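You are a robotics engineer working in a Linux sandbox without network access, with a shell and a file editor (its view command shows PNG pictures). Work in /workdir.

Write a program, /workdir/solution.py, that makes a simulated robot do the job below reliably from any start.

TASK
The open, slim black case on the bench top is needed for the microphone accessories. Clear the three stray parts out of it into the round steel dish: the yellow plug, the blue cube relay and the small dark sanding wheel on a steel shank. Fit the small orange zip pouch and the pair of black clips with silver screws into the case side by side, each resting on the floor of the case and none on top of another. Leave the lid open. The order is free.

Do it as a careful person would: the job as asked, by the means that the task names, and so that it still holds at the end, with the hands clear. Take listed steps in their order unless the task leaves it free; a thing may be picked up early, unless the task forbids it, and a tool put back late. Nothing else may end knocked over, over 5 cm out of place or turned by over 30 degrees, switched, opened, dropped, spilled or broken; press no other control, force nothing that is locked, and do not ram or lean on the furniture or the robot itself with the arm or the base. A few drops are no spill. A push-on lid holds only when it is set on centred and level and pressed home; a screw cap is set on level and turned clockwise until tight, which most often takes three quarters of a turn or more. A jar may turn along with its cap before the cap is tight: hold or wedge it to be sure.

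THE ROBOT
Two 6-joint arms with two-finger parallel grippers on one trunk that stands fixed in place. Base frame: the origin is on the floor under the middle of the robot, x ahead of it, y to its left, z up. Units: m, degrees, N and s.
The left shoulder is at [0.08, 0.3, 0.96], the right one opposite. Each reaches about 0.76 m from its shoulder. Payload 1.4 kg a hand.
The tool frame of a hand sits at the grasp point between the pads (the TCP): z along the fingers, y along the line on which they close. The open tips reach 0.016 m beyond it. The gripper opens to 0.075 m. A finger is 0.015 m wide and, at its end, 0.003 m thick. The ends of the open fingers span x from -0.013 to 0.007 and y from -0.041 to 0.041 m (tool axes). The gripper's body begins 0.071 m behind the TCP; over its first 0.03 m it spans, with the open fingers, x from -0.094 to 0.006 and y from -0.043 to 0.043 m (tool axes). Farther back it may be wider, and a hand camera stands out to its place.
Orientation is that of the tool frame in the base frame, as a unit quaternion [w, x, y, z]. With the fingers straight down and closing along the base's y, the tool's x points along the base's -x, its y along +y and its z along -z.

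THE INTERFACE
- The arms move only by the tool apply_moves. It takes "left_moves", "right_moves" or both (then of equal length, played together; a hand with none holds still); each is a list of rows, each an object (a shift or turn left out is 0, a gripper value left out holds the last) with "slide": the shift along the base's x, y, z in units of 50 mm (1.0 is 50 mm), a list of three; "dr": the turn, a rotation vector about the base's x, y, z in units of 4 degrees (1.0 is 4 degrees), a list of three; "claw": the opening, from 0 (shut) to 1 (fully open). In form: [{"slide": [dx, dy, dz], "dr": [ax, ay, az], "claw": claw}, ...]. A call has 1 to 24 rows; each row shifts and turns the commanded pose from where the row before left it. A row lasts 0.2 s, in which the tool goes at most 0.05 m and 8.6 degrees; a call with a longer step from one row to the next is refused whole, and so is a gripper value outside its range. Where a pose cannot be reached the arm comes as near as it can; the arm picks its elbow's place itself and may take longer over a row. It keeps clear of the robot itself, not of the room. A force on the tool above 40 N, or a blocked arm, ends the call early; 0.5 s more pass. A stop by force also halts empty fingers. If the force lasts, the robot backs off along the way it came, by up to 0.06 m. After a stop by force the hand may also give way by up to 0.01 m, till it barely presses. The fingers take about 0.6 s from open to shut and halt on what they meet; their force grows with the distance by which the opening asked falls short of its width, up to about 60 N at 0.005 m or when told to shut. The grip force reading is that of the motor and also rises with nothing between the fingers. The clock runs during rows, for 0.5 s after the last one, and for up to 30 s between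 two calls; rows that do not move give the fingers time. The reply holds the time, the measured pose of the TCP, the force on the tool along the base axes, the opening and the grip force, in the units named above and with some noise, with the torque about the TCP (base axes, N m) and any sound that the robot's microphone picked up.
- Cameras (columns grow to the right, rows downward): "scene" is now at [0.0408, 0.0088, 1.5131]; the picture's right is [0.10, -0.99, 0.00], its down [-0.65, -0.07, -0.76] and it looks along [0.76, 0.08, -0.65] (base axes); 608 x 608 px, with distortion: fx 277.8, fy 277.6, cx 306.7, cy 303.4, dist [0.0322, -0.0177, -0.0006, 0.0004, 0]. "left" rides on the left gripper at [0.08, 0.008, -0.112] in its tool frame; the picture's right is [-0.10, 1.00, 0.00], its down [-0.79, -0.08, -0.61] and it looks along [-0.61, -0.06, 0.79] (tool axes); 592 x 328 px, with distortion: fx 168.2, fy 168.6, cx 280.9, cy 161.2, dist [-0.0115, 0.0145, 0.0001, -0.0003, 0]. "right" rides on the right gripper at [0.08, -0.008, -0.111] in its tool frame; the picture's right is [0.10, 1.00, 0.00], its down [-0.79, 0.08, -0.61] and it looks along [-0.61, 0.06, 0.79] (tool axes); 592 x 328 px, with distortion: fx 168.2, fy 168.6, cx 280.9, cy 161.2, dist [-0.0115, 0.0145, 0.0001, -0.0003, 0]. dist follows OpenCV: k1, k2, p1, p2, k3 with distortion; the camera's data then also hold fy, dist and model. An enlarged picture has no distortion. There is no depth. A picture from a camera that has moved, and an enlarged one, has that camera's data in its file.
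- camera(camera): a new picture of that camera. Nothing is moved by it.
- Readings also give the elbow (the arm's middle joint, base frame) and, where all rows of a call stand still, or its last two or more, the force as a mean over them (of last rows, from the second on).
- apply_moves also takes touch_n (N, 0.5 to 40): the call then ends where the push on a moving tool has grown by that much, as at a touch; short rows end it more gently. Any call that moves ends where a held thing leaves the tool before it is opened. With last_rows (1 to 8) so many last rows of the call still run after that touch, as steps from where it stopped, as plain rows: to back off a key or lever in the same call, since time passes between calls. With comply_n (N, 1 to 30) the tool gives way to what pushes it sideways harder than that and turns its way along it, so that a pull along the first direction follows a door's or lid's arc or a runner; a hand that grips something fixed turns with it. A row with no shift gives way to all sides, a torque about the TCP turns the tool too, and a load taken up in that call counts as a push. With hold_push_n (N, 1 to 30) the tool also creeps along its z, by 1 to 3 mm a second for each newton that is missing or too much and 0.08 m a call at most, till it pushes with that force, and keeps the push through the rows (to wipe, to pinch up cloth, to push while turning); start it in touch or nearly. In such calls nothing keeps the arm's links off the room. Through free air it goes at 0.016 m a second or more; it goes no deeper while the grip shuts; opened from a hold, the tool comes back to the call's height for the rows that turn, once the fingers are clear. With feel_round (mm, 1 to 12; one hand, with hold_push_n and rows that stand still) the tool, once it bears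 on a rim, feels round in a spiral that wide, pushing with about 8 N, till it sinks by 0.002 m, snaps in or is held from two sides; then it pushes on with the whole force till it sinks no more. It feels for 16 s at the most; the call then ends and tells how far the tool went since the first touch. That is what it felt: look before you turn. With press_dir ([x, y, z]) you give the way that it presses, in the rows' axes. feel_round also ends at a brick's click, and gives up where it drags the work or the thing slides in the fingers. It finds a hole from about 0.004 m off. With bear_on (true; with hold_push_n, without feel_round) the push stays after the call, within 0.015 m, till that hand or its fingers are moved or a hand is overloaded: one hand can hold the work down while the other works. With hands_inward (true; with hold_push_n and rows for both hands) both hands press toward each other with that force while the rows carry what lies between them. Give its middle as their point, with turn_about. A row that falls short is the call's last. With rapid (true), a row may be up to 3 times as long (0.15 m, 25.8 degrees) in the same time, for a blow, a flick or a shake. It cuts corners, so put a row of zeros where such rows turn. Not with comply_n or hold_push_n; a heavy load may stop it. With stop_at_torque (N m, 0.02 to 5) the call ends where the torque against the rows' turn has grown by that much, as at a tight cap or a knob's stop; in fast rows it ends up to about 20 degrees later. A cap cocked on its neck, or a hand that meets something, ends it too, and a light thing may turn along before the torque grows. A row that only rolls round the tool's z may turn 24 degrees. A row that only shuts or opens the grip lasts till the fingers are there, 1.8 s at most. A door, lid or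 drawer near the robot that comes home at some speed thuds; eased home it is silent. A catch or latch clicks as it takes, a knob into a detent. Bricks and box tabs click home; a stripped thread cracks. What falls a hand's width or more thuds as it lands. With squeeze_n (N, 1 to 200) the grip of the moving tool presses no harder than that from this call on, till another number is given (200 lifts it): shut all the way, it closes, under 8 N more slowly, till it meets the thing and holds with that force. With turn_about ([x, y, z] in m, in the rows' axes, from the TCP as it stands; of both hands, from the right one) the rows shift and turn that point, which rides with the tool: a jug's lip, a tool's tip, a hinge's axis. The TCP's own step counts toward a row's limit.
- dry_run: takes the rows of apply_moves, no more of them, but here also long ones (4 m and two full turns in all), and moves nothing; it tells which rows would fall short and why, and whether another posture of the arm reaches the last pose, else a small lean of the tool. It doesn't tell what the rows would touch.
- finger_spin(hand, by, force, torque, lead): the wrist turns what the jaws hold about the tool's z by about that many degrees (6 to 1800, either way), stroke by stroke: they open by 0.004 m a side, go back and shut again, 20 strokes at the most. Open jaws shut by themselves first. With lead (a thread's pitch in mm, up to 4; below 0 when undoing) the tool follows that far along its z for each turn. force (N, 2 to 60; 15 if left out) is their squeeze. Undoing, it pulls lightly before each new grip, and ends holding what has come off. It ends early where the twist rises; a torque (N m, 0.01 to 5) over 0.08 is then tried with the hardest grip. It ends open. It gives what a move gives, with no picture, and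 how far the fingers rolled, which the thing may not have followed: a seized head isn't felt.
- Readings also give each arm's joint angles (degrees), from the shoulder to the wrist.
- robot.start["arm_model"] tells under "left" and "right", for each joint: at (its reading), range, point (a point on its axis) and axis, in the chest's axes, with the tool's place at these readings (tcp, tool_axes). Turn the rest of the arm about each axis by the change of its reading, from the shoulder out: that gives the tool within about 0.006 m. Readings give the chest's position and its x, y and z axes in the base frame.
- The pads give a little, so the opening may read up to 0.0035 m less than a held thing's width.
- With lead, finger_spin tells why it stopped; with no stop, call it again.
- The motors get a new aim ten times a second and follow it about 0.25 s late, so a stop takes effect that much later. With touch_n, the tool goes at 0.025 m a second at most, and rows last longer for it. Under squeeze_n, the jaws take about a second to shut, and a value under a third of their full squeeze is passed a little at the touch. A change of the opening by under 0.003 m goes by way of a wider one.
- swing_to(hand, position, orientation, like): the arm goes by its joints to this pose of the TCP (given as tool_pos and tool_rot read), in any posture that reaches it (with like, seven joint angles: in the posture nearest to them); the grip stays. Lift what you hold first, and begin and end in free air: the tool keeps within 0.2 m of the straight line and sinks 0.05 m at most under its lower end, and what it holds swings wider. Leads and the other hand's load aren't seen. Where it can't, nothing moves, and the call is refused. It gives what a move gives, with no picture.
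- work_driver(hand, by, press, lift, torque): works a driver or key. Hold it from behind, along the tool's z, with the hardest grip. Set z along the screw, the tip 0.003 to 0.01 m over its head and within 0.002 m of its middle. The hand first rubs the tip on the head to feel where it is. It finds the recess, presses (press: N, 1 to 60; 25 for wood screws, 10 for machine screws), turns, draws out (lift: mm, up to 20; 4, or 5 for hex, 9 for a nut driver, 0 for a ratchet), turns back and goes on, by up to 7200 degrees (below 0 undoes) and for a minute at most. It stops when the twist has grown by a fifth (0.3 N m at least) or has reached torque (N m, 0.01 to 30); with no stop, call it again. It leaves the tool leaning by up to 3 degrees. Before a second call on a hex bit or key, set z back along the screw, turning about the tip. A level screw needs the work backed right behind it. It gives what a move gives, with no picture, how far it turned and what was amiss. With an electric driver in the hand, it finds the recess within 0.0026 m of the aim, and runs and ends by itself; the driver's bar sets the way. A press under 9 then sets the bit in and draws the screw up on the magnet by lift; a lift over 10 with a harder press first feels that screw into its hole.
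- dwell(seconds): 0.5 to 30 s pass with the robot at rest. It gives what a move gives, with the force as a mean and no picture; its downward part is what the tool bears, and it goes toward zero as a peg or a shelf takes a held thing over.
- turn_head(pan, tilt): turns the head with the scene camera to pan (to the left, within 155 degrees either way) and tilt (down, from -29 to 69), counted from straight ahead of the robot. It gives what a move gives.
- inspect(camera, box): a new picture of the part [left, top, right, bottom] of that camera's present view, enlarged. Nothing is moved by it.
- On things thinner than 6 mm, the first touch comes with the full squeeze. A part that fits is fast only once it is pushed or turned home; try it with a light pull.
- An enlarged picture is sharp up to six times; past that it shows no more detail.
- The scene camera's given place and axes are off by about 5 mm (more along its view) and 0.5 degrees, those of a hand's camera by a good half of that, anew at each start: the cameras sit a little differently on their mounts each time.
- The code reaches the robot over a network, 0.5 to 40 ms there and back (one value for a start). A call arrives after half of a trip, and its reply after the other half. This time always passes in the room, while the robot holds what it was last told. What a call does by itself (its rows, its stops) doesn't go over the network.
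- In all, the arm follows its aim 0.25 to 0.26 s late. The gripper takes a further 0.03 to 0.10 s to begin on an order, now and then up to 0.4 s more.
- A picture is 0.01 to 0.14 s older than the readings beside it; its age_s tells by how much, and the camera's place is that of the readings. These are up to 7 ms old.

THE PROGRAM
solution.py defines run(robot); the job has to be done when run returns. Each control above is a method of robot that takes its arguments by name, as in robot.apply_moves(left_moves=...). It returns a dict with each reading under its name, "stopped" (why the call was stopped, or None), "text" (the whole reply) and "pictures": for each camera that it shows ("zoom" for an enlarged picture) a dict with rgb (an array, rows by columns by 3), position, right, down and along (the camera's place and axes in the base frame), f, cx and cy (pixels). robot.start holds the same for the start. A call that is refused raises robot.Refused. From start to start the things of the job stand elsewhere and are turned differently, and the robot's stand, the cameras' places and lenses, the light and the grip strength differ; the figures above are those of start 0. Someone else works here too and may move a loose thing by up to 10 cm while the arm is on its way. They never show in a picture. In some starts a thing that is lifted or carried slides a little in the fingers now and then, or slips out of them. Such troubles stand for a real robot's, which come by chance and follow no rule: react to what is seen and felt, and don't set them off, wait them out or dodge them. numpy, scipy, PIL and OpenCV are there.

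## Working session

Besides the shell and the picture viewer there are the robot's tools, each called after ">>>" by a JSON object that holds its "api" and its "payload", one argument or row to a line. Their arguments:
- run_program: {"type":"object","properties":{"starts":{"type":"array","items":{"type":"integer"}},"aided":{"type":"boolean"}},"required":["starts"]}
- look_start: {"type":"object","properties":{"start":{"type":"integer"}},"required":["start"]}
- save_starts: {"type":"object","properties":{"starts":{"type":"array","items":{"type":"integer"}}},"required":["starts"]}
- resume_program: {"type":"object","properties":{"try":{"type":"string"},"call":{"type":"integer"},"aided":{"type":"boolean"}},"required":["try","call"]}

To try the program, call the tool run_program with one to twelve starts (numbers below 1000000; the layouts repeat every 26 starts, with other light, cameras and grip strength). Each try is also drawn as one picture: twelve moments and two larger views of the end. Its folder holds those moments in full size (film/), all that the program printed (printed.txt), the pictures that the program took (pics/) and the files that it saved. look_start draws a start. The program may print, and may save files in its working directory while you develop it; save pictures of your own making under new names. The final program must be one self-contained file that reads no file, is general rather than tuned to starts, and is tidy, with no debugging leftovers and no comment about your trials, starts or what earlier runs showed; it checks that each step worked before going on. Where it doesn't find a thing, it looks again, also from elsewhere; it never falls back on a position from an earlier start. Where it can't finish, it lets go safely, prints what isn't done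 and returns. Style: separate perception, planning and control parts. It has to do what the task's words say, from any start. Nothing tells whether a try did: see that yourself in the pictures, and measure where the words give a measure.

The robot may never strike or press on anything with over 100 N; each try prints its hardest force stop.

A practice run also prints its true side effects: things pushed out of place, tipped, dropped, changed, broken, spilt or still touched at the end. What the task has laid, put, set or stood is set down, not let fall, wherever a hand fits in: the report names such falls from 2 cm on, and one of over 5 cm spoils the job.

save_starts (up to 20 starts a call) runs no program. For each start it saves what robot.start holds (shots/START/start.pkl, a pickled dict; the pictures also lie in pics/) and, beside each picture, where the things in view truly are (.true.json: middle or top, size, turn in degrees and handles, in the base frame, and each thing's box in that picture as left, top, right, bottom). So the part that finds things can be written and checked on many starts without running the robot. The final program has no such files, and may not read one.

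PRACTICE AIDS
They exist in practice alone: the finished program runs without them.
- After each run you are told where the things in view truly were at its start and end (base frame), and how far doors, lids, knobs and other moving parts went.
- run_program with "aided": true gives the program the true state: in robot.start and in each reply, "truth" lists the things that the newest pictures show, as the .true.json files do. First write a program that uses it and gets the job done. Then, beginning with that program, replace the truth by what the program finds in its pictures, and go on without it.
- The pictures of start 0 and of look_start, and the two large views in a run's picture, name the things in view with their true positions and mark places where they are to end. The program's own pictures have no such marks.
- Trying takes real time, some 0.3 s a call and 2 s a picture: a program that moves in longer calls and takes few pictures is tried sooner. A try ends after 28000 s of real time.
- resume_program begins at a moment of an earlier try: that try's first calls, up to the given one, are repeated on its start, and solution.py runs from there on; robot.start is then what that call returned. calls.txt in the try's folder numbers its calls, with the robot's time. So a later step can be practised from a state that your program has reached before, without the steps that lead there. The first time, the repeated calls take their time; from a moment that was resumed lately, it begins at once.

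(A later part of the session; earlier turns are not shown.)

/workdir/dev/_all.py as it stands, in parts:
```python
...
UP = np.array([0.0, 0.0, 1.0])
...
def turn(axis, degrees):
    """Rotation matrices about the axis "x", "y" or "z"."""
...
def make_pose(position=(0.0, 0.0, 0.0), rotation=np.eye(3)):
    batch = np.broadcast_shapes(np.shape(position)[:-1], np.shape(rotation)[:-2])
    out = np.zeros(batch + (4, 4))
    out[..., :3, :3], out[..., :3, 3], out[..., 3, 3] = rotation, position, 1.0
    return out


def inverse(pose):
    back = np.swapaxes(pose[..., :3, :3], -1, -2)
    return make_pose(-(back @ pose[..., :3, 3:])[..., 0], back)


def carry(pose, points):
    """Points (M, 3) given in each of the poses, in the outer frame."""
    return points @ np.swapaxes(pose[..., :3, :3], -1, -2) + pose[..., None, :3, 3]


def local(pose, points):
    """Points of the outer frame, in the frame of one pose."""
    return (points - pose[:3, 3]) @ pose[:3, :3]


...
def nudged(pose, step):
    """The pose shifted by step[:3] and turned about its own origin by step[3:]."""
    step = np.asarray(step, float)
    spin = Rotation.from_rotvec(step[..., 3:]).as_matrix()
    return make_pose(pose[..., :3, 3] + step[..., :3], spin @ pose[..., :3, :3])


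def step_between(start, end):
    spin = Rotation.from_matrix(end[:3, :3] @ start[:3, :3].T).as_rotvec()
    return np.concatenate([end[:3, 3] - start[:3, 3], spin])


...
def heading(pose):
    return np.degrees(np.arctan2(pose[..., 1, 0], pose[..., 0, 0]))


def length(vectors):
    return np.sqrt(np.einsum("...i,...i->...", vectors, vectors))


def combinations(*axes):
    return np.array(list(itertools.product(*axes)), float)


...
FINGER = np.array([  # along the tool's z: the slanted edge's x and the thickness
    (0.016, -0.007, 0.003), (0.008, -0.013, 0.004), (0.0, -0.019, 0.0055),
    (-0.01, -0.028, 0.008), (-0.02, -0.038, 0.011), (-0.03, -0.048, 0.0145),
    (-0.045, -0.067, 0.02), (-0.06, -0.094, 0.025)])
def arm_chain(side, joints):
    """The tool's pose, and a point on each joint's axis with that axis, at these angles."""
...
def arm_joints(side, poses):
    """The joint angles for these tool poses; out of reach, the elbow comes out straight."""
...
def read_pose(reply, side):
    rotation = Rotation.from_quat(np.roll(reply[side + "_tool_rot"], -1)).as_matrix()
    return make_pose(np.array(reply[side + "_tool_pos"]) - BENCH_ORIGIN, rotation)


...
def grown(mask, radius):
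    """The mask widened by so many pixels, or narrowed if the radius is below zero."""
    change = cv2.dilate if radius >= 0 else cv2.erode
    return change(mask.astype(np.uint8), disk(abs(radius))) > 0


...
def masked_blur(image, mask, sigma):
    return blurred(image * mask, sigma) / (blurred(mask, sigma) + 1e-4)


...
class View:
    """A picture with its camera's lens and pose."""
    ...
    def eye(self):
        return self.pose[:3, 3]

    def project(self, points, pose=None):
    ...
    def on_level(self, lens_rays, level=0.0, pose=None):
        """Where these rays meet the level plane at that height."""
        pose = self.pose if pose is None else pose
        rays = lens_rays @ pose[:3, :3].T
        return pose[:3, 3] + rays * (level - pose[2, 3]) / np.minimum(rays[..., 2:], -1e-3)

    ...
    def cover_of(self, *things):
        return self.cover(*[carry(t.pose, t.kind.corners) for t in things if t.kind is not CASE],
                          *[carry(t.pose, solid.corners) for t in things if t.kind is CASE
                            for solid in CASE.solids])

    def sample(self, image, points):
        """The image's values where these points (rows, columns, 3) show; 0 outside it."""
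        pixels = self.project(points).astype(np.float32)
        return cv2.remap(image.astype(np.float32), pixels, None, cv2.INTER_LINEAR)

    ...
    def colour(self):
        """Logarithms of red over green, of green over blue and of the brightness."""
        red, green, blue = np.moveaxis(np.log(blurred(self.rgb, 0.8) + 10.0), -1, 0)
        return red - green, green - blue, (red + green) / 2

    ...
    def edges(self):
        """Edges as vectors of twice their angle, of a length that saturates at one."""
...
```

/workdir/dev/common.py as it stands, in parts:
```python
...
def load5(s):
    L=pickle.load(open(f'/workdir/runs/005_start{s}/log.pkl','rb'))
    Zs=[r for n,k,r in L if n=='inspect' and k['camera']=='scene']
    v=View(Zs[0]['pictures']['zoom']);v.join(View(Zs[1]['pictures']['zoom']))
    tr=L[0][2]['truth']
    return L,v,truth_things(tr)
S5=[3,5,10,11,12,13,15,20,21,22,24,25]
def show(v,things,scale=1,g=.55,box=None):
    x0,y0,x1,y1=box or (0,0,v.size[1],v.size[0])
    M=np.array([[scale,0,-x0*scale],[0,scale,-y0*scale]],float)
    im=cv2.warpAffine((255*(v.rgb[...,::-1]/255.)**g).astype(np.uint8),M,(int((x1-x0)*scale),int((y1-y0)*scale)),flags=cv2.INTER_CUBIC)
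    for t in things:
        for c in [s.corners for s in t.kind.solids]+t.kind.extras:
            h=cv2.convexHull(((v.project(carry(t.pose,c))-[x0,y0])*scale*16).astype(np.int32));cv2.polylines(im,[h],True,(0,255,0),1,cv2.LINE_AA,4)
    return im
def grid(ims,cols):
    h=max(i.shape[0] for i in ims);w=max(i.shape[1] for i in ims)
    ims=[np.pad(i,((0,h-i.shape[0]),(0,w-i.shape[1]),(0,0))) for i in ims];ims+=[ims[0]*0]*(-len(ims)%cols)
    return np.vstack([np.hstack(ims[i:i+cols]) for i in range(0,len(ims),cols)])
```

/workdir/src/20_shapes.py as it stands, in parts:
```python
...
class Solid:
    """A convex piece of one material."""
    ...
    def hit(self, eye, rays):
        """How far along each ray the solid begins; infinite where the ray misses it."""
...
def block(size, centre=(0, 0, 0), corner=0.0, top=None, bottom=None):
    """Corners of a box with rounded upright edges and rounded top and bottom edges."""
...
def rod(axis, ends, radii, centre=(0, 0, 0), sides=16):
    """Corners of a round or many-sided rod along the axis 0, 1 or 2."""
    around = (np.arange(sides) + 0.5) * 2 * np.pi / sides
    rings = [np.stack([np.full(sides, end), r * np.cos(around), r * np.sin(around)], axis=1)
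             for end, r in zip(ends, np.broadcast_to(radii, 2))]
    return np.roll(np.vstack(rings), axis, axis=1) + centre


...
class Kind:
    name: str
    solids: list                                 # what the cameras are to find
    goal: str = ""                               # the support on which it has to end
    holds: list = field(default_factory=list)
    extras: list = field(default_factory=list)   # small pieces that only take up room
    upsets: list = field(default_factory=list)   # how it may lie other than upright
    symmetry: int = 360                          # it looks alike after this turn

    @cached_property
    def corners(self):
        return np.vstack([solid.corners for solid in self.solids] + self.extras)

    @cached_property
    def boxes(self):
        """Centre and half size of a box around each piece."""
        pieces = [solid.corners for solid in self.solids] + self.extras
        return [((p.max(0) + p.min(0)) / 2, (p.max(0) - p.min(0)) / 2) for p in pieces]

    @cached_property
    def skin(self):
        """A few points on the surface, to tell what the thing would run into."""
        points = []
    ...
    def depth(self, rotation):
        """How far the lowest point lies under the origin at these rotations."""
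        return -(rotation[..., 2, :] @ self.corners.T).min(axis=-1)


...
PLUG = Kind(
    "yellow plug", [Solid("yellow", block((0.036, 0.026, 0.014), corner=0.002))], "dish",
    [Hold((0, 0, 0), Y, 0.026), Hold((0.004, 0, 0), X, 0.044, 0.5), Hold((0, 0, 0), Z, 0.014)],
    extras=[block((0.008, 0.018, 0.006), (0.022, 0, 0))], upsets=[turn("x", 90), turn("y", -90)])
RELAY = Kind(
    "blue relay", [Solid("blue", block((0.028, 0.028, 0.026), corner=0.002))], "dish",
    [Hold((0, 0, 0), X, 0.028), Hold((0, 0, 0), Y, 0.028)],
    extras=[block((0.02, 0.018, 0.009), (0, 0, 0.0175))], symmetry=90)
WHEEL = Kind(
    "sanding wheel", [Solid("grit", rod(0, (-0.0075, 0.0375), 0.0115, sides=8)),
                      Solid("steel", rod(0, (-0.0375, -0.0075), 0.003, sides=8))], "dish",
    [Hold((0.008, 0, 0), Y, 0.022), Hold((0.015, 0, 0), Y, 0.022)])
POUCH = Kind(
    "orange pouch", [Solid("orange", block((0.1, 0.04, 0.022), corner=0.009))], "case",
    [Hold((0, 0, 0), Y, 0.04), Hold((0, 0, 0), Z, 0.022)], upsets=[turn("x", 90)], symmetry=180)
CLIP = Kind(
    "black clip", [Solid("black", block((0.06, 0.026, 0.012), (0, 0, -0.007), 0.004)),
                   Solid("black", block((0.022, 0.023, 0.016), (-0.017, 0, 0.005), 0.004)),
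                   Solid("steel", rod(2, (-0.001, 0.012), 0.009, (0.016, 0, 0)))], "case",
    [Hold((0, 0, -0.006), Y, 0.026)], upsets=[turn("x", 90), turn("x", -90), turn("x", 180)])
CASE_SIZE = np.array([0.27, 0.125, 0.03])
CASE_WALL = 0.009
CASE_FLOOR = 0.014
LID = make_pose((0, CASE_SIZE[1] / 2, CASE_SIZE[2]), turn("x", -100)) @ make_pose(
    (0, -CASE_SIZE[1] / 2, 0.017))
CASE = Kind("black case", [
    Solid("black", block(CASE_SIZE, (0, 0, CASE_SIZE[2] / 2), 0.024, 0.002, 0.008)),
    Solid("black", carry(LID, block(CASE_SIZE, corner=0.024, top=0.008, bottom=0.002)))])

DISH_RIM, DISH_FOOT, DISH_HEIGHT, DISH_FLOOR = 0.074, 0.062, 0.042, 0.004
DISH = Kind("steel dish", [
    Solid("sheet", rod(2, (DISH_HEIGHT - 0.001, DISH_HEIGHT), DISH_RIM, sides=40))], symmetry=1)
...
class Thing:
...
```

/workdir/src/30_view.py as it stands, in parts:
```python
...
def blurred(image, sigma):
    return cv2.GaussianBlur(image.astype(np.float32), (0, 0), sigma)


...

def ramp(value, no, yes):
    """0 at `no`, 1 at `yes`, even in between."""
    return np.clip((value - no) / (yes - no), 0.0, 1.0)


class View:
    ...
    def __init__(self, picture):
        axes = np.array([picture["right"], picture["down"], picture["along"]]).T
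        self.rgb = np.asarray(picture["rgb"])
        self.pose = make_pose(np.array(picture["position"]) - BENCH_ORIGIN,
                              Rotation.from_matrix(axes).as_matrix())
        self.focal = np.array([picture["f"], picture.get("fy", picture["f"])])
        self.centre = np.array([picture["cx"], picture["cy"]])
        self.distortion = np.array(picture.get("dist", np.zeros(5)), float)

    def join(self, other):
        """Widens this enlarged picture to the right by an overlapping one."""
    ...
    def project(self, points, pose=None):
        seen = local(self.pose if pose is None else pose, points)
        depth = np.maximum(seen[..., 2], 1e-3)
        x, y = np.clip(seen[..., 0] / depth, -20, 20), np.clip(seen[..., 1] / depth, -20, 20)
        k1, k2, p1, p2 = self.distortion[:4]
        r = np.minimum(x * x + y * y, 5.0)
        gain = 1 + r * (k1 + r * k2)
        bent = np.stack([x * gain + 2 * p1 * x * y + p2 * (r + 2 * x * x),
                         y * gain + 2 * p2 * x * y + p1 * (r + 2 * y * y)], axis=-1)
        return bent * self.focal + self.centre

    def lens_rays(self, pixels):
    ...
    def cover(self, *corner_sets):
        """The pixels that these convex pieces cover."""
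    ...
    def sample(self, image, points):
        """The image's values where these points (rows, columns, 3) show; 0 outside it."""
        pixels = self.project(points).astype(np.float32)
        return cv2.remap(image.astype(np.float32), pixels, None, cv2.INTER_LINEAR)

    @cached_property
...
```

```bash
cd /workdir && python3 - <<'E'
import re
s=open('src/20_shapes.py').read()
s=s.replace('''[Solid("grit", rod(0, (-0.0075, 0.0375), 0.0115, sides=8)),
                      Solid("steel", rod(0, (-0.0375, -0.0075), 0.003, sides=8))]''','''[Solid("grit", rod(0, (-0.007, 0.037), 0.0107, sides=12)),
                      Solid("steel", rod(0, (-0.037, -0.007), 0.003, sides=8))]''')
s=s.replace('block((0.1, 0.04, 0.022), corner=0.009)','block((0.1, 0.04, 0.022), corner=0.009)')
s=s.replace('''[Solid("black", block((0.06, 0.026, 0.012), (0, 0, -0.007), 0.004)),
                   Solid("black", block((0.022, 0.023, 0.016), (-0.017, 0, 0.005), 0.004)),
                   Solid("steel", rod(2, (-0.001, 0.012), 0.009, (0.016, 0, 0)))]''','''[Solid("black", block((0.06, 0.026, 0.013), (0, 0, -0.0065), 0.005)),
                   Solid("black", block((0.022, 0.023, 0.016), (-0.017, 0, 0.005), 0.004)),
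                   Solid("steel", rod(2, (0.0, 0.0095), 0.009, (0.015, 0, 0)))]''')
s=s.replace('(0, -CASE_SIZE[1] / 2, 0.017))','(0, -CASE_SIZE[1] / 2, 0.015))')
s=s.replace('0.024, 0.002, 0.008)','0.022, 0.004, 0.007)').replace('block(CASE_SIZE, corner=0.024, top=0.008, bottom=0.002)','block(LID_SIZE, corner=0.022, top=0.016, bottom=0.004)')
s=s.replace('CASE_WALL = 0.009','LID_SIZE = np.array([0.27, 0.125, 0.028])\nCASE_WALL = 0.009')
s=s.replace('0.074, 0.062, 0.042, 0.004','0.075, 0.062, 0.042, 0.016')
open('src/20_shapes.py','w').write(s)
E
python3 dev/fitcam.py
cat > src/50_locate.py <<'E'
# ======================================================================================
# Perception: where a hand truly is
# ======================================================================================

def bench_pixels(view, within):
    """Where the picture shows the bare bench top, specks included."""
    red, yellow, light = view.colour
    brown = within & (red > 0.17) & (red < 0.7) & (yellow > 0.1) & (yellow < 0.7) & (light > 3.5)
    if brown.sum() < 500:
        return np.zeros(view.size, bool)
    alike = ((np.abs(red - np.median(red[brown])) < 0.15) & (light > np.median(light[brown]) - 1.0)
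             & (np.abs(yellow - np.median(yellow[brown])) < 0.24))
    return grown(grown(grown(alike & within, -1), 6), -8)


def grain(light, mask):
    """The fine pattern of a surface, without its shading."""
    pattern = masked_blur(light, mask, 0.7) - masked_blur(light, mask, 5.0)
    return (np.clip(pattern, -0.15, 0.15) * mask).astype(np.float32)


def peak_offset(before, at, after):
    return 0.5 * (before - after) / (before - 2 * at + after - 1e-9)


class BenchPattern:
    """The mottled bench top as the head sees it. It ties the hand cameras to the head's."""

    PATCH = 14

    def __init__(self, view, hidden):
        self.view = view
        self.bare = bench_pixels(view, ~hidden)
        self.light = masked_blur(view.colour[2], self.bare, 1.0)

    def matches(self, view, pose, reach):
        """Points of the bench and the pixels, within reach of the expected, that show them."""
        points = view.on_level(view.all_rays, pose=pose)
        steep = pose[2, 3] > 0.22 * length(points - pose[:3, 3])
        known = steep & (self.view.sample(self.bare, points) > 0.9)
        expected = grain(self.view.sample(self.light, points), known)
        seen = np.pad(grain(view.colour[2], bench_pixels(view, grown(known, reach))), reach)
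        half, found = self.PATCH, []
        for y, x in itertools.product(*(range(half, size - half, 10) for size in view.size)):
            patch = np.s_[y - half:y + half + 1, x - half:x + half + 1]
            if not known[y, x] or known[patch].mean() < 0.7:
                continue
            around = seen[y - half:y + half + 1 + 2 * reach, x - half:x + half + 1 + 2 * reach]
            likeness = cv2.matchTemplate(around, expected[patch], cv2.TM_CCORR_NORMED)
            _, best, _, (i, j) = cv2.minMaxLoc(likeness)
            if best > 0.55 and 0 < min(i, j) and max(i, j) < 2 * reach:
                found.append([*points[y, x], x + i - reach + peak_offset(*likeness[j, i - 1:i + 2]),
                              y + j - reach + peak_offset(*likeness[j - 1:j + 2, i])])
        return np.hsplit(np.reshape(found, (-1, 5)), [3])

    def locate(self, view, tool, mount, reach):
        """The true pose of the tool that took this view and its covariance, or None."""
        step = np.zeros(6)
        for reach, tolerances in ((reach, (8, 3, 1.5)), (7, (1.5, 0.7)), (3, (0.5,))):
            points, pixels = self.matches(view, nudged(tool, step) @ mount, reach)
            if len(points) < 15:
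                return None

            def misfit(x):
                off = view.project(points, nudged(tool, x) @ mount) - pixels
                return np.concatenate([off.ravel(), x[:3] / 0.05, x[3:] / 0.3])

            for tolerance in tolerances:
                fit = least_squares(misfit, step, loss="cauchy", f_scale=tolerance,
                                    x_scale=[0.01] * 3 + [0.05] * 3, ftol=1e-4)
                step = fit.x
        agree = length(fit.fun[:-6].reshape(-1, 2)) < 1.0
        if agree.sum() < 15 or agree.mean() < 0.6:
            return None
        return nudged(tool, step), np.linalg.inv(fit.jac.T @ fit.jac)


E
cat > dev/loc1.py <<'E'
from common import *
TC=pickle.load(open('dev/truecam.pkl','rb'))
D={}
for s in S5:
  for mode in ('true','given'):
    L,v,T=load5(s)
    p0=v.pose;v.pose=TC[s];hid=v.cover_of(*T)
    if mode=='given': v.pose=p0
    B=BenchPattern(v,hid);t0=time.time()
    for h in('left','right'):
        O=[];o=''
        for n,k,r in L:
            if h+'_tool_pos' in r: last=r
            if n=='camera' and k['camera']==h:
                w=View(r['pictures'][h]);tool=read_pose(last,h);res=B.locate(w,tool,inverse(tool)@w.pose,34)
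                if res is None: o+=' --';continue
                O.append((tool,res[0],res[1]));o+=f' {np.sqrt(np.trace(res[1][:3,:3]))*1e3:.1f}'
        D[s,h,mode]=O
        if mode=='true': print(s,h,o,round(time.time()-t0,1))
pickle.dump(D,open('dev/loc.pkl','wb'))
E
python3 dev/loc1.py
```

```text
3 0.693 [-3.02  2.4   6.55] [-0.17  0.4  -0.19]
5 0.649 [-4.22 -5.84 -5.59] [-0.55 -0.14 -0.04]
10 0.626 [-7.16  1.07 -0.73] [-0.61 -0.02 -0.24]
11 0.703 [-7.34  1.88 -0.79] [ 0.37 -0.26 -0.31]
12 0.688 [-5.61  2.21  4.2 ] [-0.71 -0.04  0.14]
13 0.707 [ 5.25  0.07 -4.98] [-0.01  0.56  0.09]
15 0.569 [ 1.1   2.46 -4.86] [-0.45  0.17 -0.23]
20 0.611 [ 2.28  0.64 -6.25] [-0.1   0.16 -0.43]
21 0.718 [ 7.27  0.15 -8.25] [-0.22 -0.05 -0.01]
22 0.695 [ 6.59  3.25 -7.13] [-0.03  0.32 -0.53]
24 0.69 [  3.4    4.85 -10.67] [-0.41 -0.15 -0.31]
25 0.683 [-3.07  6.81  1.71] [-0.58  0.12  0.  ]
3 left  1.9 1.4 0.9 1.4 2.2 2.6 1.3 1.5 1.8
3 right  1.4 1.8 0.8 1.5 2.1 10.4 1.0 1.5 3.6
5 left  2.3 1.2 0.9 1.4 2.0 5.4 1.4 1.2 1.6
5 right  1.3 1.7 0.8 2.1 4.0 3.5 -- 1.2 3.2
10 left  2.0 1.1 1.0 1.1 1.8 2.0 1.4 1.8 1.8
10 right  1.4 1.7 0.6 1.5 1.7 3.1 1.3 1.1 3.6
11 left  1.6 1.3 0.7 2.7 2.3 2.6 1.3 1.6 1.8
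11 right  1.3 1.6 0.7 1.8 2.7 6.9 1.1 1.6 3.5
12 left  1.6 1.1 0.6 1.6 1.6 2.0 1.0 1.4 1.9
12 right  1.3 1.4 0.6 1.2 1.6 3.4 0.8 1.5 3.9
13 left  1.4 1.2 0.8 1.2 1.5 2.6 0.9 1.3 1.9
13 right  1.2 1.6 0.7 2.3 1.9 4.3 0.9 1.4 3.8
15 left  2.0 1.0 0.8 1.0 1.9 2.7 1.8 1.4 1.9
15 right  1.4 1.3 0.6 1.3 1.8 3.2 0.9 0.9 3.9
20 left  1.7 1.1 0.8 1.3 1.8 2.1 1.8 1.5 2.0
20 right  1.3 1.4 0.6 1.1 1.9 2.3 1.2 1.6 3.9
21 left  1.8 1.3 0.7 2.5 2.5 2.3 1.4 1.4 1.9
21 right  1.4 1.9 0.7 1.6 3.2 6.3 1.0 1.1 3.7
22 left  1.8 1.1 0.7 1.3 1.7 1.8 1.0 1.2 1.9
22 right  1.3 1.7 1.0 1.7 2.0 12.1 1.1 1.7 3.7
24 left  2.5 1.4 0.9 1.8 3.2 2.4 1.2 1.9 1.8
24 right  1.3 1.8 0.6 1.9 2.3 6.3 1.4 1.2 3.6
25 left  1.8 1.4 0.8 2.2 2.1 2.8 1.6 2.0 1.8
25 right  1.6 1.6 0.7 1.2 3.9 4.0 1.7 1.6 3.6
```

```bash
cd /workdir && cat > dev/gp1.py <<'E'
from common import *
from scipy.optimize import minimize
from scipy.linalg import block_diag,cho_factor,cho_solve
D=pickle.load(open('dev/loc.pkl','rb'))
def feats(h,tool):
    q=arm_joints(h,tool);_,P,A=arm_chain(h,q);p=tool[:3,3];R=tool[:3,:3];I=np.eye(3);O=np.zeros((3,3))
    rot=lambda ax,at:np.vstack([np.cross(ax,p-at).T,np.asarray(ax).T])*np.radians(1)
    J=rot(A,P);F={}
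    F['shift']=np.vstack([I,O])*1e-3;F['rot']=rot(I,np.array([.55,.1,0]))
    F['scale']=np.r_[p-[.55,.1,0],0,0,0][:,None]*.01
    for j in range(6): F[f'j{j+1}']=J[:,j:j+1]
    tq=np.cross(A,(p+P[4])/2-P)[:,2]
    F['sag2']=J[:,1:2]*tq[1]/.4;F['sag3']=J[:,2:3]*tq[2]/.3;F['sag4']=J[:,3:4]*tq[3]/.1;F['sag5']=J[:,4:5]*tq[4]/.1
    F['tshift']=np.vstack([R,O])*1e-3;F['trot']=rot(R.T,P[4])
    return q,F,J
for mode in('true','given'):
    sets=[]
    for (s,h,m),O in D.items():
        if m!=mode: continue
        O=O[:8];fs=[feats(h,o[0]) for o in O];y=np.concatenate([step_between(o[0],o[1]) for o in O]);K={}
        for k in fs[0][1]: F=np.vstack([f[1][k] for f in fs]);K[k]=F@F.T
        Q=np.array([f[0] for f in fs]);near=np.exp(-.5*(((Q[:,None]-Q)/[30,30,30,30,40,60])**2).sum(-1))
        K['rbfp']=np.kron(near,np.diag([1e-6]*3+[0]*3));Jall=np.vstack([f[2] for f in fs]);K['rbfj']=np.kron(near,np.ones((6,6)))*(Jall@Jall.T)
        for j in range(6): K[f'play{j+1}']=block_diag(*[np.outer(f[2][:,j],f[2][:,j]) for f in fs])
        K['meas']=block_diag(*[o[2] for o in O]);sets.append((y,np.array(list(K.values())),fs))
    names=list(K)
    def nll(x):
        t=0;g=np.zeros(len(x))
        for y,K,_ in sets:
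            C=np.tensordot(np.exp(2*x),K,1);Ci=np.linalg.inv(C);a=Ci@y;t+=.5*y@a+.5*np.linalg.slogdet(C)[1];g+=np.exp(2*x)*np.einsum('kij,ij->k',K,Ci-np.outer(a,a))
        return t,g
    o=minimize(nll,np.zeros(len(names)),jac=True,method='L-BFGS-B',bounds=[(-5,4)]*len(names));print(mode,o.fun,{n:round(float(np.exp(x)),2) for n,x in zip(names,o.x)})
    E=[];W=[]
    for y,K,fs in sets:
        Ci=np.linalg.inv(np.tensordot(np.exp(2*o.x),K,1));a=Ci@y
        if len(y)==48: E.append([np.linalg.solve(Ci[i:i+6,i:i+6],a[i:i+6]) for i in range(0,48,6)])
        W.append(np.concatenate([np.exp(2*o.x[i])*np.vstack([f[1][k] for f in fs]).T@a for i,k in enumerate(fs[0][1])]))
    print('loo rms',np.sqrt((np.array(E)**2).mean(0))*[1e3,1e3,1e3,57,57,57]);print(np.mean(W,0));print(np.std(W,0))
E
python3 dev/gp1.py
```

```text
true -5917.9608947529505 {'shift': 5.95, 'rot': 0.48, 'scale': 0.31, 'j1': 0.34, 'j2': 0.01, 'j3': 0.04, 'j4': 2.2, 'j5': 1.5, 'j6': 2.36, 'sag2': 0.36, 'sag3': 0.01, 'sag4': 0.21, 'sag5': 1.24, 'tshift': 2.44, 'trot': 0.15, 'rbfp': 0.01, 'rbfj': 0.04, 'play1': 0.14, 'play2': 0.02, 'play3': 0.01, 'play4': 0.01, 'play5': 0.01, 'play6': 0.04, 'meas': 1.31}
loo rms [[1.02 1.42 0.53 0.22 0.31 0.12]
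 [0.65 1.14 0.69 0.11 0.33 0.16]
 [1.85 2.36 0.58 0.14 0.18 0.31]
 [1.11 1.65 0.84 0.15 0.14 0.23]
 [1.24 1.49 0.92 0.27 0.41 0.11]
 [6.1  3.98 2.23 0.83 1.5  0.31]
 [1.52 0.89 1.12 0.2  0.37 0.2 ]
 [0.77 0.63 1.22 0.11 0.21 0.18]]
[ 3.13 -0.59  1.13 -0.04 -0.64 -0.05 -0.12 -0.04 -0.   -0.    0.65 -0.15  0.04 -0.3   0.   -0.15 -1.05 -0.53  0.32 -2.08 -0.02 -0.01  0.  ]
[7.96 3.77 2.05 0.21 0.25 0.22 0.17 0.22 0.   0.   2.09 1.49 2.35 0.13 0.   0.09 0.35 2.28 1.63 1.69 0.14 0.11 0.01]
given -5818.906617446541 {'shift': 7.53, 'rot': 0.51, 'scale': 0.76, 'j1': 0.24, 'j2': 0.01, 'j3': 0.39, 'j4': 2.18, 'j5': 1.48, 'j6': 2.35, 'sag2': 0.34, 'sag3': 0.01, 'sag4': 0.25, 'sag5': 1.26, 'tshift': 2.29, 'trot': 0.19, 'rbfp': 0.32, 'rbfj': 0.02, 'play1': 0.15, 'play2': 0.06, 'play3': 0.01, 'play4': 0.01, 'play5': 0.01, 'play6': 0.04, 'meas': 1.45}
loo rms [[1.43 2.03 0.7  0.3  0.36 0.13]
 [0.85 1.1  0.63 0.14 0.39 0.18]
 [1.96 2.49 1.28 0.18 0.29 0.31]
 [1.35 1.9  1.41 0.15 0.16 0.24]
 [1.08 1.65 1.05 0.37 0.37 0.14]
 [5.88 2.91 2.45 0.64 1.52 0.28]
 [1.64 1.65 1.28 0.27 0.45 0.26]
 [0.91 0.64 1.42 0.14 0.29 0.21]]
[ 6.07  2.33  2.55  0.11 -0.59  0.01  0.12  0.02 -0.   -0.06  0.66 -0.11  0.06 -0.26 -0.   -0.17 -1.   -0.05  0.64 -1.29  0.01 -0.01  0.  ]
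[8.12 6.1  2.02 0.28 0.29 0.36 0.67 0.12 0.   0.19 2.05 1.47 2.34 0.13 0.   0.12 0.48 2.32 1.66 1.5  0.17 0.17 0.02]
```

```bash
cd /workdir && cat > dev/fz.py <<'E'
from common import *
ims=[]
for s in (3,11,13,21):
    L,v,T=load5(s)
    for n,k,r in L:
        if 'left_tool_pos' in r: last=r
        if n=='inspect' and k['camera']!='scene':
            h=k['camera'];w=View(r['pictures']['zoom']);w.pose=inverse(read_pose(last,h))@w.pose;op=last[h+'_opening']
            im=show(w,[],1,.6)
            for sg in(-1,1):
                for P in (np.c_[FINGER[:,1],np.full(8,sg*op/2),FINGER[:,0]],np.c_[np.full(8,.007),sg*(op/2+FINGER[:,2]),FINGER[:,0]],np.c_[np.full(8,.007),np.full(8,sg*op/2),FINGER[:,0]]):
                    cv2.polylines(im,[(w.project(P)*16).astype(np.int32)],False,(0,255,0),1,cv2.LINE_AA,4)
            ims.append(im)
cv2.imwrite('v/a.png',grid(ims[:12],3))
E
python3 dev/fz.py
```

```text
(no output)
```

View /workdir/v/a.png

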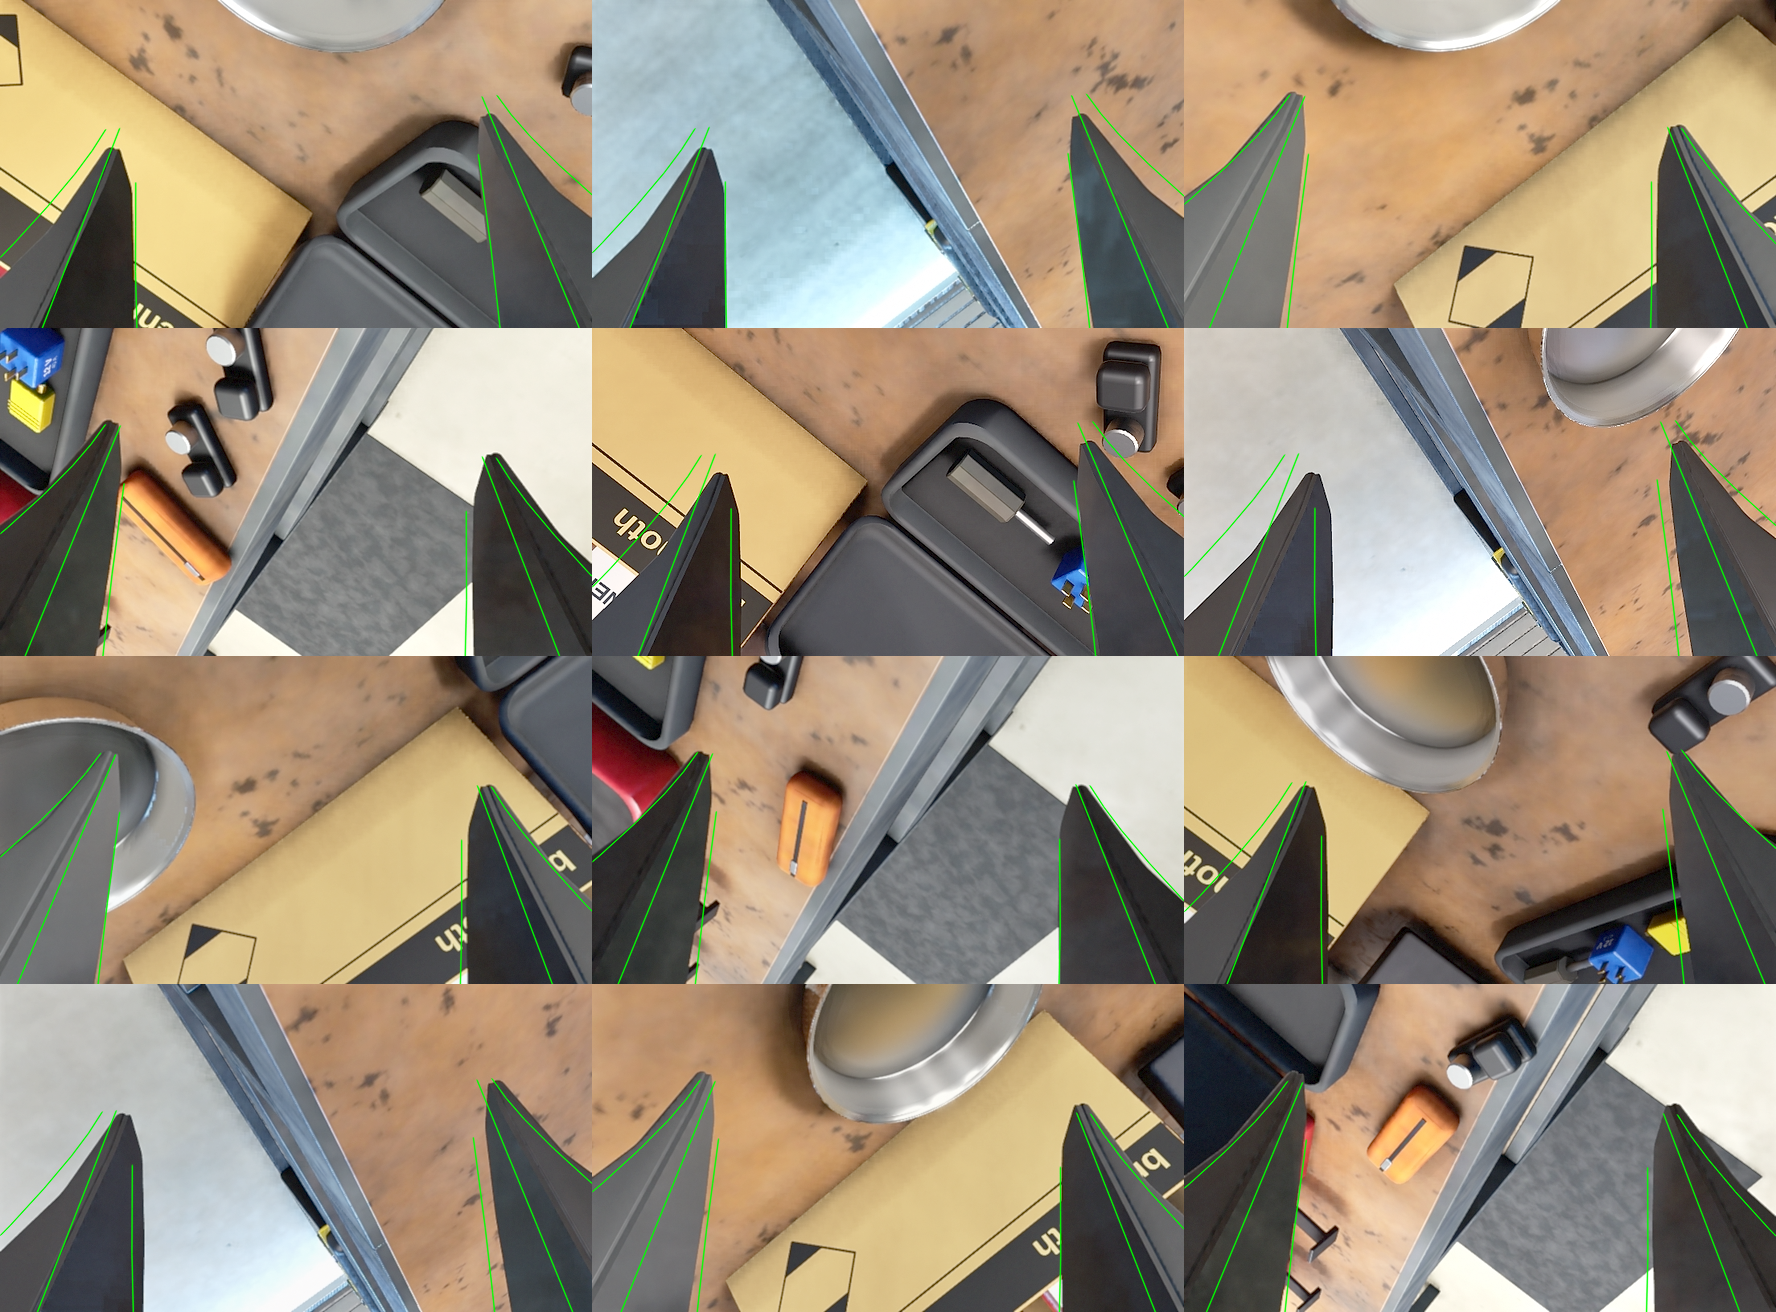

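```bash
cd /workdir && python3 - <<'E'
s=open('src/50_locate.py').read()
a=s.index('def bench_pixels');b=s.index('def grain')
bp=s[a:b];open('src/50_locate.py','w').write(s[:a]+s[b:])
s=open('src/30_view.py').read()
s=s.replace('''        depth = np.maximum(seen[..., 2], 1e-3)
        x, y = np.clip(seen[..., 0] / depth, -20, 20), np.clip(seen[..., 1] / depth, -20, 20)
        k1, k2, p1, p2 = self.distortion[:4]
        r = np.minimum(x * x + y * y, 5.0)
        gain = 1 + r * (k1 + r * k2)
        bent = np.stack([x * gain + 2 * p1 * x * y + p2 * (r + 2 * x * x),
                         y * gain + 2 * p2 * x * y + p1 * (r + 2 * y * y)], axis=-1)
        return bent * self.focal + self.centre
''','''        depth = np.maximum(seen[..., 2], 0.005)
        x, y = seen[..., 0] / depth, seen[..., 1] / depth
        if self.distortion.any():
            k1, k2, p1, p2 = self.distortion[:4]
            x, y = np.clip(x, -20, 20), np.clip(y, -20, 20)
            r = np.minimum(x * x + y * y, 5.0)
            gain = 1 + r * (k1 + r * k2) + 2 * (p1 * y + p2 * x)
            x, y = x * gain + p2 * r, y * gain + p1 * r
        (fx, fy), (cx, cy) = self.focal, self.centre
        return np.stack([x * fx + cx, y * fy + cy], axis=-1)
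''')
s=s.replace('''np.zeros(5)), float)
''','''np.zeros(5)), float)
        self.softened = {}
''')
s=s.rstrip()+'''

    def soft_edges(self, sigma):
        """The edges, widened by about so many pixels."""
        sigma = 1.4 ** round(np.log(max(sigma, 0.7)) / np.log(1.4))
        if sigma not in self.softened:
            self.softened[sigma] = blurred(self.edges, sigma)
        return self.softened[sigma]

    def edge_fit(self, pixels, facing, sigma):
        """How well edges run through these pixels (rows, N, 2) in the N given directions."""
        seen = cv2.remap(self.soft_edges(sigma), pixels.astype(np.float32), None, cv2.INTER_LINEAR)
        return seen[..., 0] * facing[:, 0] + seen[..., 1] * facing[:, 1]

    @cached_property
    def bench_colour(self):
        red, yellow, light = self.colour
        brown = (red > 0.2) & (red < 0.7) & (yellow > 0.1) & (yellow < red + 0.2) & (light > 3.7)
        if brown.sum() < 500:
            return np.array([0.35, 0.38, np.percentile(light, 90)])
        return np.array([np.median(channel[brown]) for channel in self.colour])

    @cached_property
    def materials(self):
        """For each material, how much each pixel looks like it (0 to 1)."""
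        red, yellow, light = self.colour
        redder, yellower, lighter = (a - b for a, b in zip(self.colour, self.bench_colour))
        grey = ramp(red, 0.26, 0.14) * ramp(red, -0.6, -0.4)
        plain = grey * ramp(yellow, 0.4, 0.25)
        return {
            "bench": (ramp(np.abs(redder), 0.2, 0.1) * ramp(np.abs(yellower), 0.3, 0.18)
                      * ramp(lighter, -1.3, -1.0)),
            "yellow": ramp(yellow - red, 0.6, 0.9),
            "blue": ramp(red + yellow, -0.7, -1.1) * ramp(lighter - yellow, -0.7, -0.3),
            "orange": (ramp(redder + yellower, 0.12, 0.32) * ramp(red, 0.22, 0.34)
                       * ramp(yellow, 0.3, 0.45) * ramp(lighter, -0.9, -0.5)),
            "black": plain * ramp(lighter, -0.1, -0.55),
            "grit": plain * ramp(lighter, 0.3, -0.05) * ramp(lighter, -1.9, -1.3),
            "steel": plain * ramp(lighter, -1.1, -0.5),
            "sheet": grey * ramp(lighter, -1.3, -0.9)}

    @cached_property
    def bare_bench(self):
        """Where the picture shows the bench top, its dark specks included."""
        return grown(grown(grown(self.materials["bench"] > 0.5, -1), 6), -8)


'''
open('src/30_view.py','w').write(s)
s=open('src/50_locate.py').read()
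s=s.replace('bench_pixels(view, ~hidden)','view.bare_bench & ~hidden').replace('bench_pixels(view, grown(known, reach))','view.bare_bench')
open('src/50_locate.py','w').write(s)
E
cat > src/40_find.py <<'E'
# ======================================================================================
# Perception: finding things by their outlines and colours
# ======================================================================================

def trace(view, line, count):
    """Points evenly along a line in the picture, and the line's direction as an edge vector."""
    steps = np.diff(view.project(line), axis=0)
    run = np.concatenate([[0.0], np.cumsum(length(steps) + 1e-9)])
    at = np.interp((np.arange(count) + 0.5) * run[-1] / count, run, np.arange(len(run)))
    index, part = at.astype(int), at[:, None] % 1
    angle = 2 * np.arctan2(steps[index, 0], -steps[index, 1])
    return (line[index] * (1 - part) + line[index + 1] * part,
            np.column_stack([np.cos(angle), np.sin(angle)]))


def climb(score, start, steps, rounds=6):
    """Goes uphill on a grid of these steps; `score` rates many points at once."""
    moves = combinations(*[(0, -step, step) if step else (0,) for step in steps])
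    for _ in range(rounds):
        scores = score(start + moves)
        start = start + moves[scores.argmax()]
        if scores.argmax() == 0:
            break
    return start, scores.max()


class Stencil:
    """Points on the outline and on the body of a thing as one view would show it."""

    def __init__(self, view, kind, pose, count):
        eye, rim, facing, self.bodies = local(pose, view.eye), [], [], []
        for solid in kind.solids:
            def in_front(points):
                others = [other.hit(eye, points - eye) for other in kind.solids if other is not solid]
                return np.all(np.reshape(others, (-1, len(points))) > 0.9995, axis=0)

            corners = carry(pose, solid.corners)
            ring = cv2.convexHull(view.project(corners).astype(np.float32), returnPoints=False)[:, 0]
            points, directions = trace(view, corners[[*ring, ring[0]]], count // len(kind.solids))
            points = local(pose, points)
            shown = in_front(points)
            rim.append(points[shown])
            facing.append(directions[shown])
            inward = np.resize([0.2, 0.6, 0.35], len(points[::2]))[:, None]
            rays = points[::2] * (1 - inward) + points.mean(axis=0) * inward - eye
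            body = eye + rays * np.minimum(solid.hit(eye, rays), 1.0)[:, None]
            self.bodies.append((solid.material, body[in_front(body)]))
        self.rim, self.facing = np.vstack(rim), np.vstack(facing)


class Finder:
    """Fits things to the part of a view that is not hidden."""

    LEAST_IN_SIGHT = 0.75  # a thing of which less shows loses score

    def __init__(self, view, hidden):
        self.view, self.open = view, (~hidden).astype(np.float32)

    def in_sight(self, thing):
        rim = Stencil(self.view, thing.kind, thing.pose, 60).rim
        return self.view.sample(self.open, carry(thing.pose[None], rim)).mean()

    def score(self, stencil, poses, blur):
        """From 0 to 1: how well the outline and the colours fit at each pose."""
        def mean(values, shown):
            least = self.LEAST_IN_SIGHT * shown.shape[1]
            return (values * shown).sum(axis=1) / np.maximum(shown.sum(axis=1), least)

        view = self.view
        sigma = blur * view.focal[0] / length(poses[0, :3, 3] - view.eye)
        rim = view.project(carry(poses, stencil.rim))
        outline = mean(view.edge_fit(rim, stencil.facing, sigma), pick(self.open, rim))
        bodies = [(view.materials[material], view.project(carry(poses, points)))
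                  for material, points in stencil.bodies if len(points)]
        shown = np.hstack([pick(self.open, pixels) for _, pixels in bodies])
        colour = np.hstack([pick(image, pixels) for image, pixels in bodies])
        return (0.85 * outline + 0.15) * mean(colour, shown)

    def refine(self, thing, spread=0.002):
        """The thing shifted and turned on its support to where it fits best."""
        kind, pose = thing.kind, thing.pose
        while spread > 0.0002:
            stencil = Stencil(self.view, kind, pose, 120)

            def moved(steps):
                return nudged(pose, np.insert(steps, [2, 2, 2], 0.0, axis=-1))

            spin = spread / kind.radius if kind.symmetry > 1 else 0.0
            step, score = climb(lambda steps: self.score(stencil, moved(steps), 0.7 * spread),
                                np.zeros(3), (spread, spread, spin))
            pose, spread = moved(step), spread / 2
        return replace(thing, pose=pose, score=score)

    def find(self, kind, support, spots, spacing):
        """The best fit of this kind of thing, lying in any way near any of the spots."""
        view, trials = self.view, []
        likely = np.max([view.materials[solid.material] for solid in kind.solids], axis=0)
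        likely = grown(blurred(likely * self.open, 2.0) > 0.5, 3)
        spots = spots[view.sample(likely, spots[None] + UP * 0.015)[0] > 0.5]
        patches = np.unique((spots / 0.15).round(), axis=0, return_inverse=True)[1].ravel()
        count = int(np.radians(kind.symmetry) * kind.radius / (2 * spacing)) + 1
        for patch, rest, yaw in itertools.product(np.unique(patches), [np.eye(3)] + kind.upsets,
                                                  np.arange(count) * kind.symmetry / count):
            rotation = turn("z", yaw) @ rest
            places = spots[patches == patch] + UP * max(kind.depth(rotation), 0.0)
            stencil = Stencil(view, kind, make_pose(places.mean(axis=0), rotation), 42)
            poses = make_pose(places, rotation)
            scores = self.score(stencil, poses, 0.5 * spacing)
            trials.append(Thing(kind, poses[scores.argmax()], support, scores.max()))
        best = sorted(trials, key=lambda trial: -trial.score)[:8]
        return max((self.refine(trial, 0.7 * spacing) for trial in best),
                   key=lambda fit: fit.score, default=Thing(kind, make_pose(), support))


def lattice(xs, ys, spacing, level=0.0):
    return combinations(np.arange(*xs, spacing), np.arange(*ys, spacing), [level])


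E
python3 - <<'E'
s=open('/workdir/src/30_view.py').read()
s=s.replace('''def ramp(''','''def pick(image, pixels):
    """The image's values at these pixels (rows, columns, 2); 0 outside it."""
    return cv2.remap(np.asarray(image, np.float32), pixels.astype(np.float32), None,
                     cv2.INTER_LINEAR)


def ramp(''')
s=s.replace('''        """The image's values where these points (rows, columns, 3) show; 0 outside it."""
        pixels = self.project(points).astype(np.float32)
        return cv2.remap(image.astype(np.float32), pixels, None, cv2.INTER_LINEAR)
''','''        return pick(image, self.project(points))
''').replace('cv2.remap(self.soft_edges(sigma), pixels.astype(np.float32), None, cv2.INTER_LINEAR)','pick(self.soft_edges(sigma), pixels)')
open('/workdir/src/30_view.py','w').write(s)
s=open('/workdir/src/20_shapes.py').read()
s=s.replace('''    @cached_property
    def boxes''','''    @cached_property
    def radius(self):
        return length(self.corners[:, :2]).max()

    @cached_property
    def boxes''')
open('/workdir/src/20_shapes.py','w').write(s)
E
cat > dev/det1.py <<'E'
from common import *
TC=pickle.load(open('dev/truecam.pkl','rb'))
def err(f,T):
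    t=min([t for t in T if t.kind is f.kind],key=lambda t:length(t.position-f.position),default=None)
    if t is None: return f'{f.kind.name[-5:]} {f.score:.2f} ?'
    d=(f.position-t.position)*1e3;sy=f.kind.symmetry
    return f'{f.kind.name[-5:]} {f.score:.2f}({d[0]:.1f},{d[1]:.1f},{(heading(f.pose)-heading(t.pose)+sy/2)%sy-sy/2:.0f}{"" if f.pose[2,2]>.9 else "U"})'
for s in S5:
    L,v,T=load5(s);v.pose=TC[s];t0=time.time();o=[]
    hid=np.zeros(v.size,bool);F=Finder(v,hid)
    c=F.find(CASE,'bench',lattice((.48,.82),(-.2,.45),.008),.008);t1=time.time()
    hid|=v.cover_of(c)
    d=Finder(v,hid).find(DISH,'bench',lattice((.46,.82),(-.4,.45),.005),.005);hid|=v.cover_of(d);o+=[c,d]
    for k in(POUCH,CLIP,CLIP,CLIP,WHEEL):
        f=Finder(v,hid).find(k,'bench',lattice((.44,.75),(-.35,.5),.003),.003);o.append(f)
        if len(o)<6: hid|=v.cover_of(f)
    t2=time.time();hid=~v.cover(carry(c.pose,block((.252,.107,.02),(0,0,.04))))
    for k in(RELAY,PLUG,WHEEL,WHEEL,CLIP):
        f=Finder(v,hid).find(k,'case',carry(c.pose,lattice((-.115,.115),(-.045,.045),.003,.014)),.003);o.append(f);hid|=v.cover_of(f)
    print(s,f'{t1-t0:.1f} {t2-t1:.1f} {time.time()-t2:.1f}',*[err(f,T) if i not in(5,6,10,11) else f'[{f.score:.2f}]' for i,f in enumerate(o)])
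E
python3 dev/det1.py
```

```text
3 0.8 7.1 1.5  case 0.74(-0.1,-0.3,-0)  dish 0.78(0.3,-0.1,0) pouch 0.57(0.1,2.5,3)  clip 0.62(0.3,0.1,2)  clip 0.60(-0.3,-0.0,1) [0.43] [0.44] relay 0.48(-0.5,0.3,-1)  plug 0.67(-0.5,0.8,179) wheel 0.66(0.2,0.4,-1) [0.37] [0.39]
5 0.7 7.8 1.6  case 0.69(0.3,0.1,0)  dish 0.77(-0.2,0.2,0) pouch 0.66(0.2,0.4,0)  clip 0.64(-3.0,0.8,-180U)  clip 0.60(-0.7,0.1,-0) [0.45] [0.55] relay 0.00 ?  plug 0.00(-697.0,-40.0,-93) wheel 0.45 ? [0.45] [0.41]
10 0.7 6.1 1.5  case 0.61(-0.5,-1.8,-1)  dish 0.71(0.1,-0.1,0) pouch 0.71(-0.3,-0.0,1)  clip 0.62(0.1,0.3,0)  clip 0.59(0.2,0.0,1) [0.47] [0.45] relay 0.01 ?  plug 0.00(-667.0,-165.0,-99) wheel 0.45 ? [0.48] [0.40]
11 0.8 8.6 1.6  case 0.73(0.0,-0.0,0)  dish 0.79(-0.1,0.1,0) pouch 0.64(1.2,0.5,1)  clip 0.66(0.1,-0.2,1)  clip 0.59(0.0,0.2,-0) [0.45] [0.42] relay 0.62(0.6,0.7,-1)  plug 0.69(-0.6,1.1,179) wheel 0.70(1.3,0.3,1) [0.38] [0.48]
12 0.7 7.2 1.6  case 0.73(0.0,-0.3,0)  dish 0.75(0.3,0.1,0) pouch 0.63(0.8,0.2,1)  clip 0.63(-0.2,-0.2,0)  clip 0.54(-0.6,0.0,1) [0.46] [0.45] relay 0.53(0.7,1.1,-1)  plug 0.68(-0.4,0.1,-0) wheel 0.68(1.1,0.0,1) [0.40] [0.41]
13 0.7 7.3 1.6  case 0.75(-0.7,-0.3,-0)  dish 0.38(-8.8,-11.6,0) pouch 0.71(0.5,0.7,1)  clip 0.65(-0.2,0.0,1)  clip 0.47(255.8,274.3,-132U) [0.55] [0.40] relay 0.63(1.2,0.4,-1)  plug 0.85(-0.1,-0.2,179) wheel 0.51(-0.9,0.9,-0) [0.22] [0.37]
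15 0.8 6.4 1.9  case 0.59(0.4,-0.5,-0)  dish 0.66(-0.0,-0.0,0) pouch 0.67(-0.3,-0.1,-0)  clip 0.63(0.2,0.2,0)  clip 0.61(-0.3,0.4,-1) [0.46] [0.45] relay 0.09(1.4,0.6,-1)  plug 0.14(19.9,0.0,-2U) wheel 0.47(-8.0,-13.2,-178) [0.46] [0.35]
20 0.8 6.8 1.5  case 0.69(0.2,0.3,0)  dish 0.76(-0.3,0.3,0) pouch 0.73(-0.3,0.1,1)  clip 0.57(-0.1,-0.0,1)  clip 0.53(0.3,0.0,1) [0.45] [0.40] relay 0.00 ?  plug 0.00(-684.0,-157.0,-100) wheel 0.44 ? [0.43] [0.41]
21 0.8 9.0 1.9  case 0.74(0.1,-0.4,0)  dish 0.79(0.0,0.4,0) pouch 0.70(0.6,0.3,0)  clip 0.63(0.3,0.1,0)  clip 0.53(-0.4,-0.0,-0) [0.46] [0.43] relay 0.61(0.7,0.2,-1)  plug 0.74(-0.3,0.7,0) wheel 0.71(1.3,-0.3,1) [0.41] [0.45]
22 0.8 7.3 1.7  case 0.73(0.0,0.1,0)  dish 0.79(-0.1,0.3,0) pouch 0.60(-1.1,-0.8,3)  clip 0.68(0.3,0.3,0)  clip 0.58(0.1,-0.2,1) [0.43] [0.43] relay 0.52(0.9,0.8,0)  plug 0.67(-0.1,0.3,-180) wheel 0.67(1.1,0.1,1) [0.39] [0.41]
24 0.7 7.8 1.3  case 0.71(0.7,-0.5,0)  dish 0.75(0.6,-0.3,0) pouch 0.62(0.5,0.4,1)  clip 0.61(-0.0,0.2,0)  clip 0.55(-0.5,0.0,1) [0.45] [0.44] relay 0.76(0.3,-0.0,-1)  plug 0.89(-0.0,0.2,-180) wheel 0.50(-0.2,1.2,3) [0.29] [0.38]
25 0.8 6.7 1.3  case 0.74(0.4,-0.4,0)  dish 0.79(0.7,-0.5,0) pouch 0.70(-0.0,0.5,-0)  clip 0.58(-5.5,-0.7,-180U)  clip 0.53(0.1,0.2,0) [0.45] [0.41] relay 0.75(0.8,0.6,-2)  plug 0.89(0.4,1.1,180) wheel 0.48(-0.1,0.2,-1) [0.26] [0.34]
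```

```bash
cd /workdir && cat > dev/crop1.py <<'E'
from common import *
TC=pickle.load(open('dev/truecam.pkl','rb'));ims=[]
for s,k in ((3,WHEEL),(12,WHEEL),(13,WHEEL),(24,WHEEL),(25,WHEEL),(13,CLIP),(25,CLIP),(3,POUCH)):
    L,v,T=load5(s);v.pose=TC[s];t=[t for t in T if t.kind is k][-1];x,y=v.project(t.position).astype(int);b=np.s_[y-50:y+50,x-70:x+70]
    E=v.edges[b];hsv=np.dstack([np.degrees(np.arctan2(E[...,1],E[...,0]))%360/2,np.full(E.shape[:2],200),length(E)*255]).astype(np.uint8)
    M=v.materials
    for im in (show(v,[],1,.5)[b],cv2.cvtColor(hsv,cv2.COLOR_HSV2BGR),(np.dstack([M[k.solids[0].material],M['steel'],M['bench']])[b]*255).astype(np.uint8)):
        ims.append(cv2.resize(im,None,fx=2.1,fy=2.1))
cv2.imwrite('v/a.png',grid(ims,6))
E
python3 dev/crop1.py
```

```text
(no output)
```

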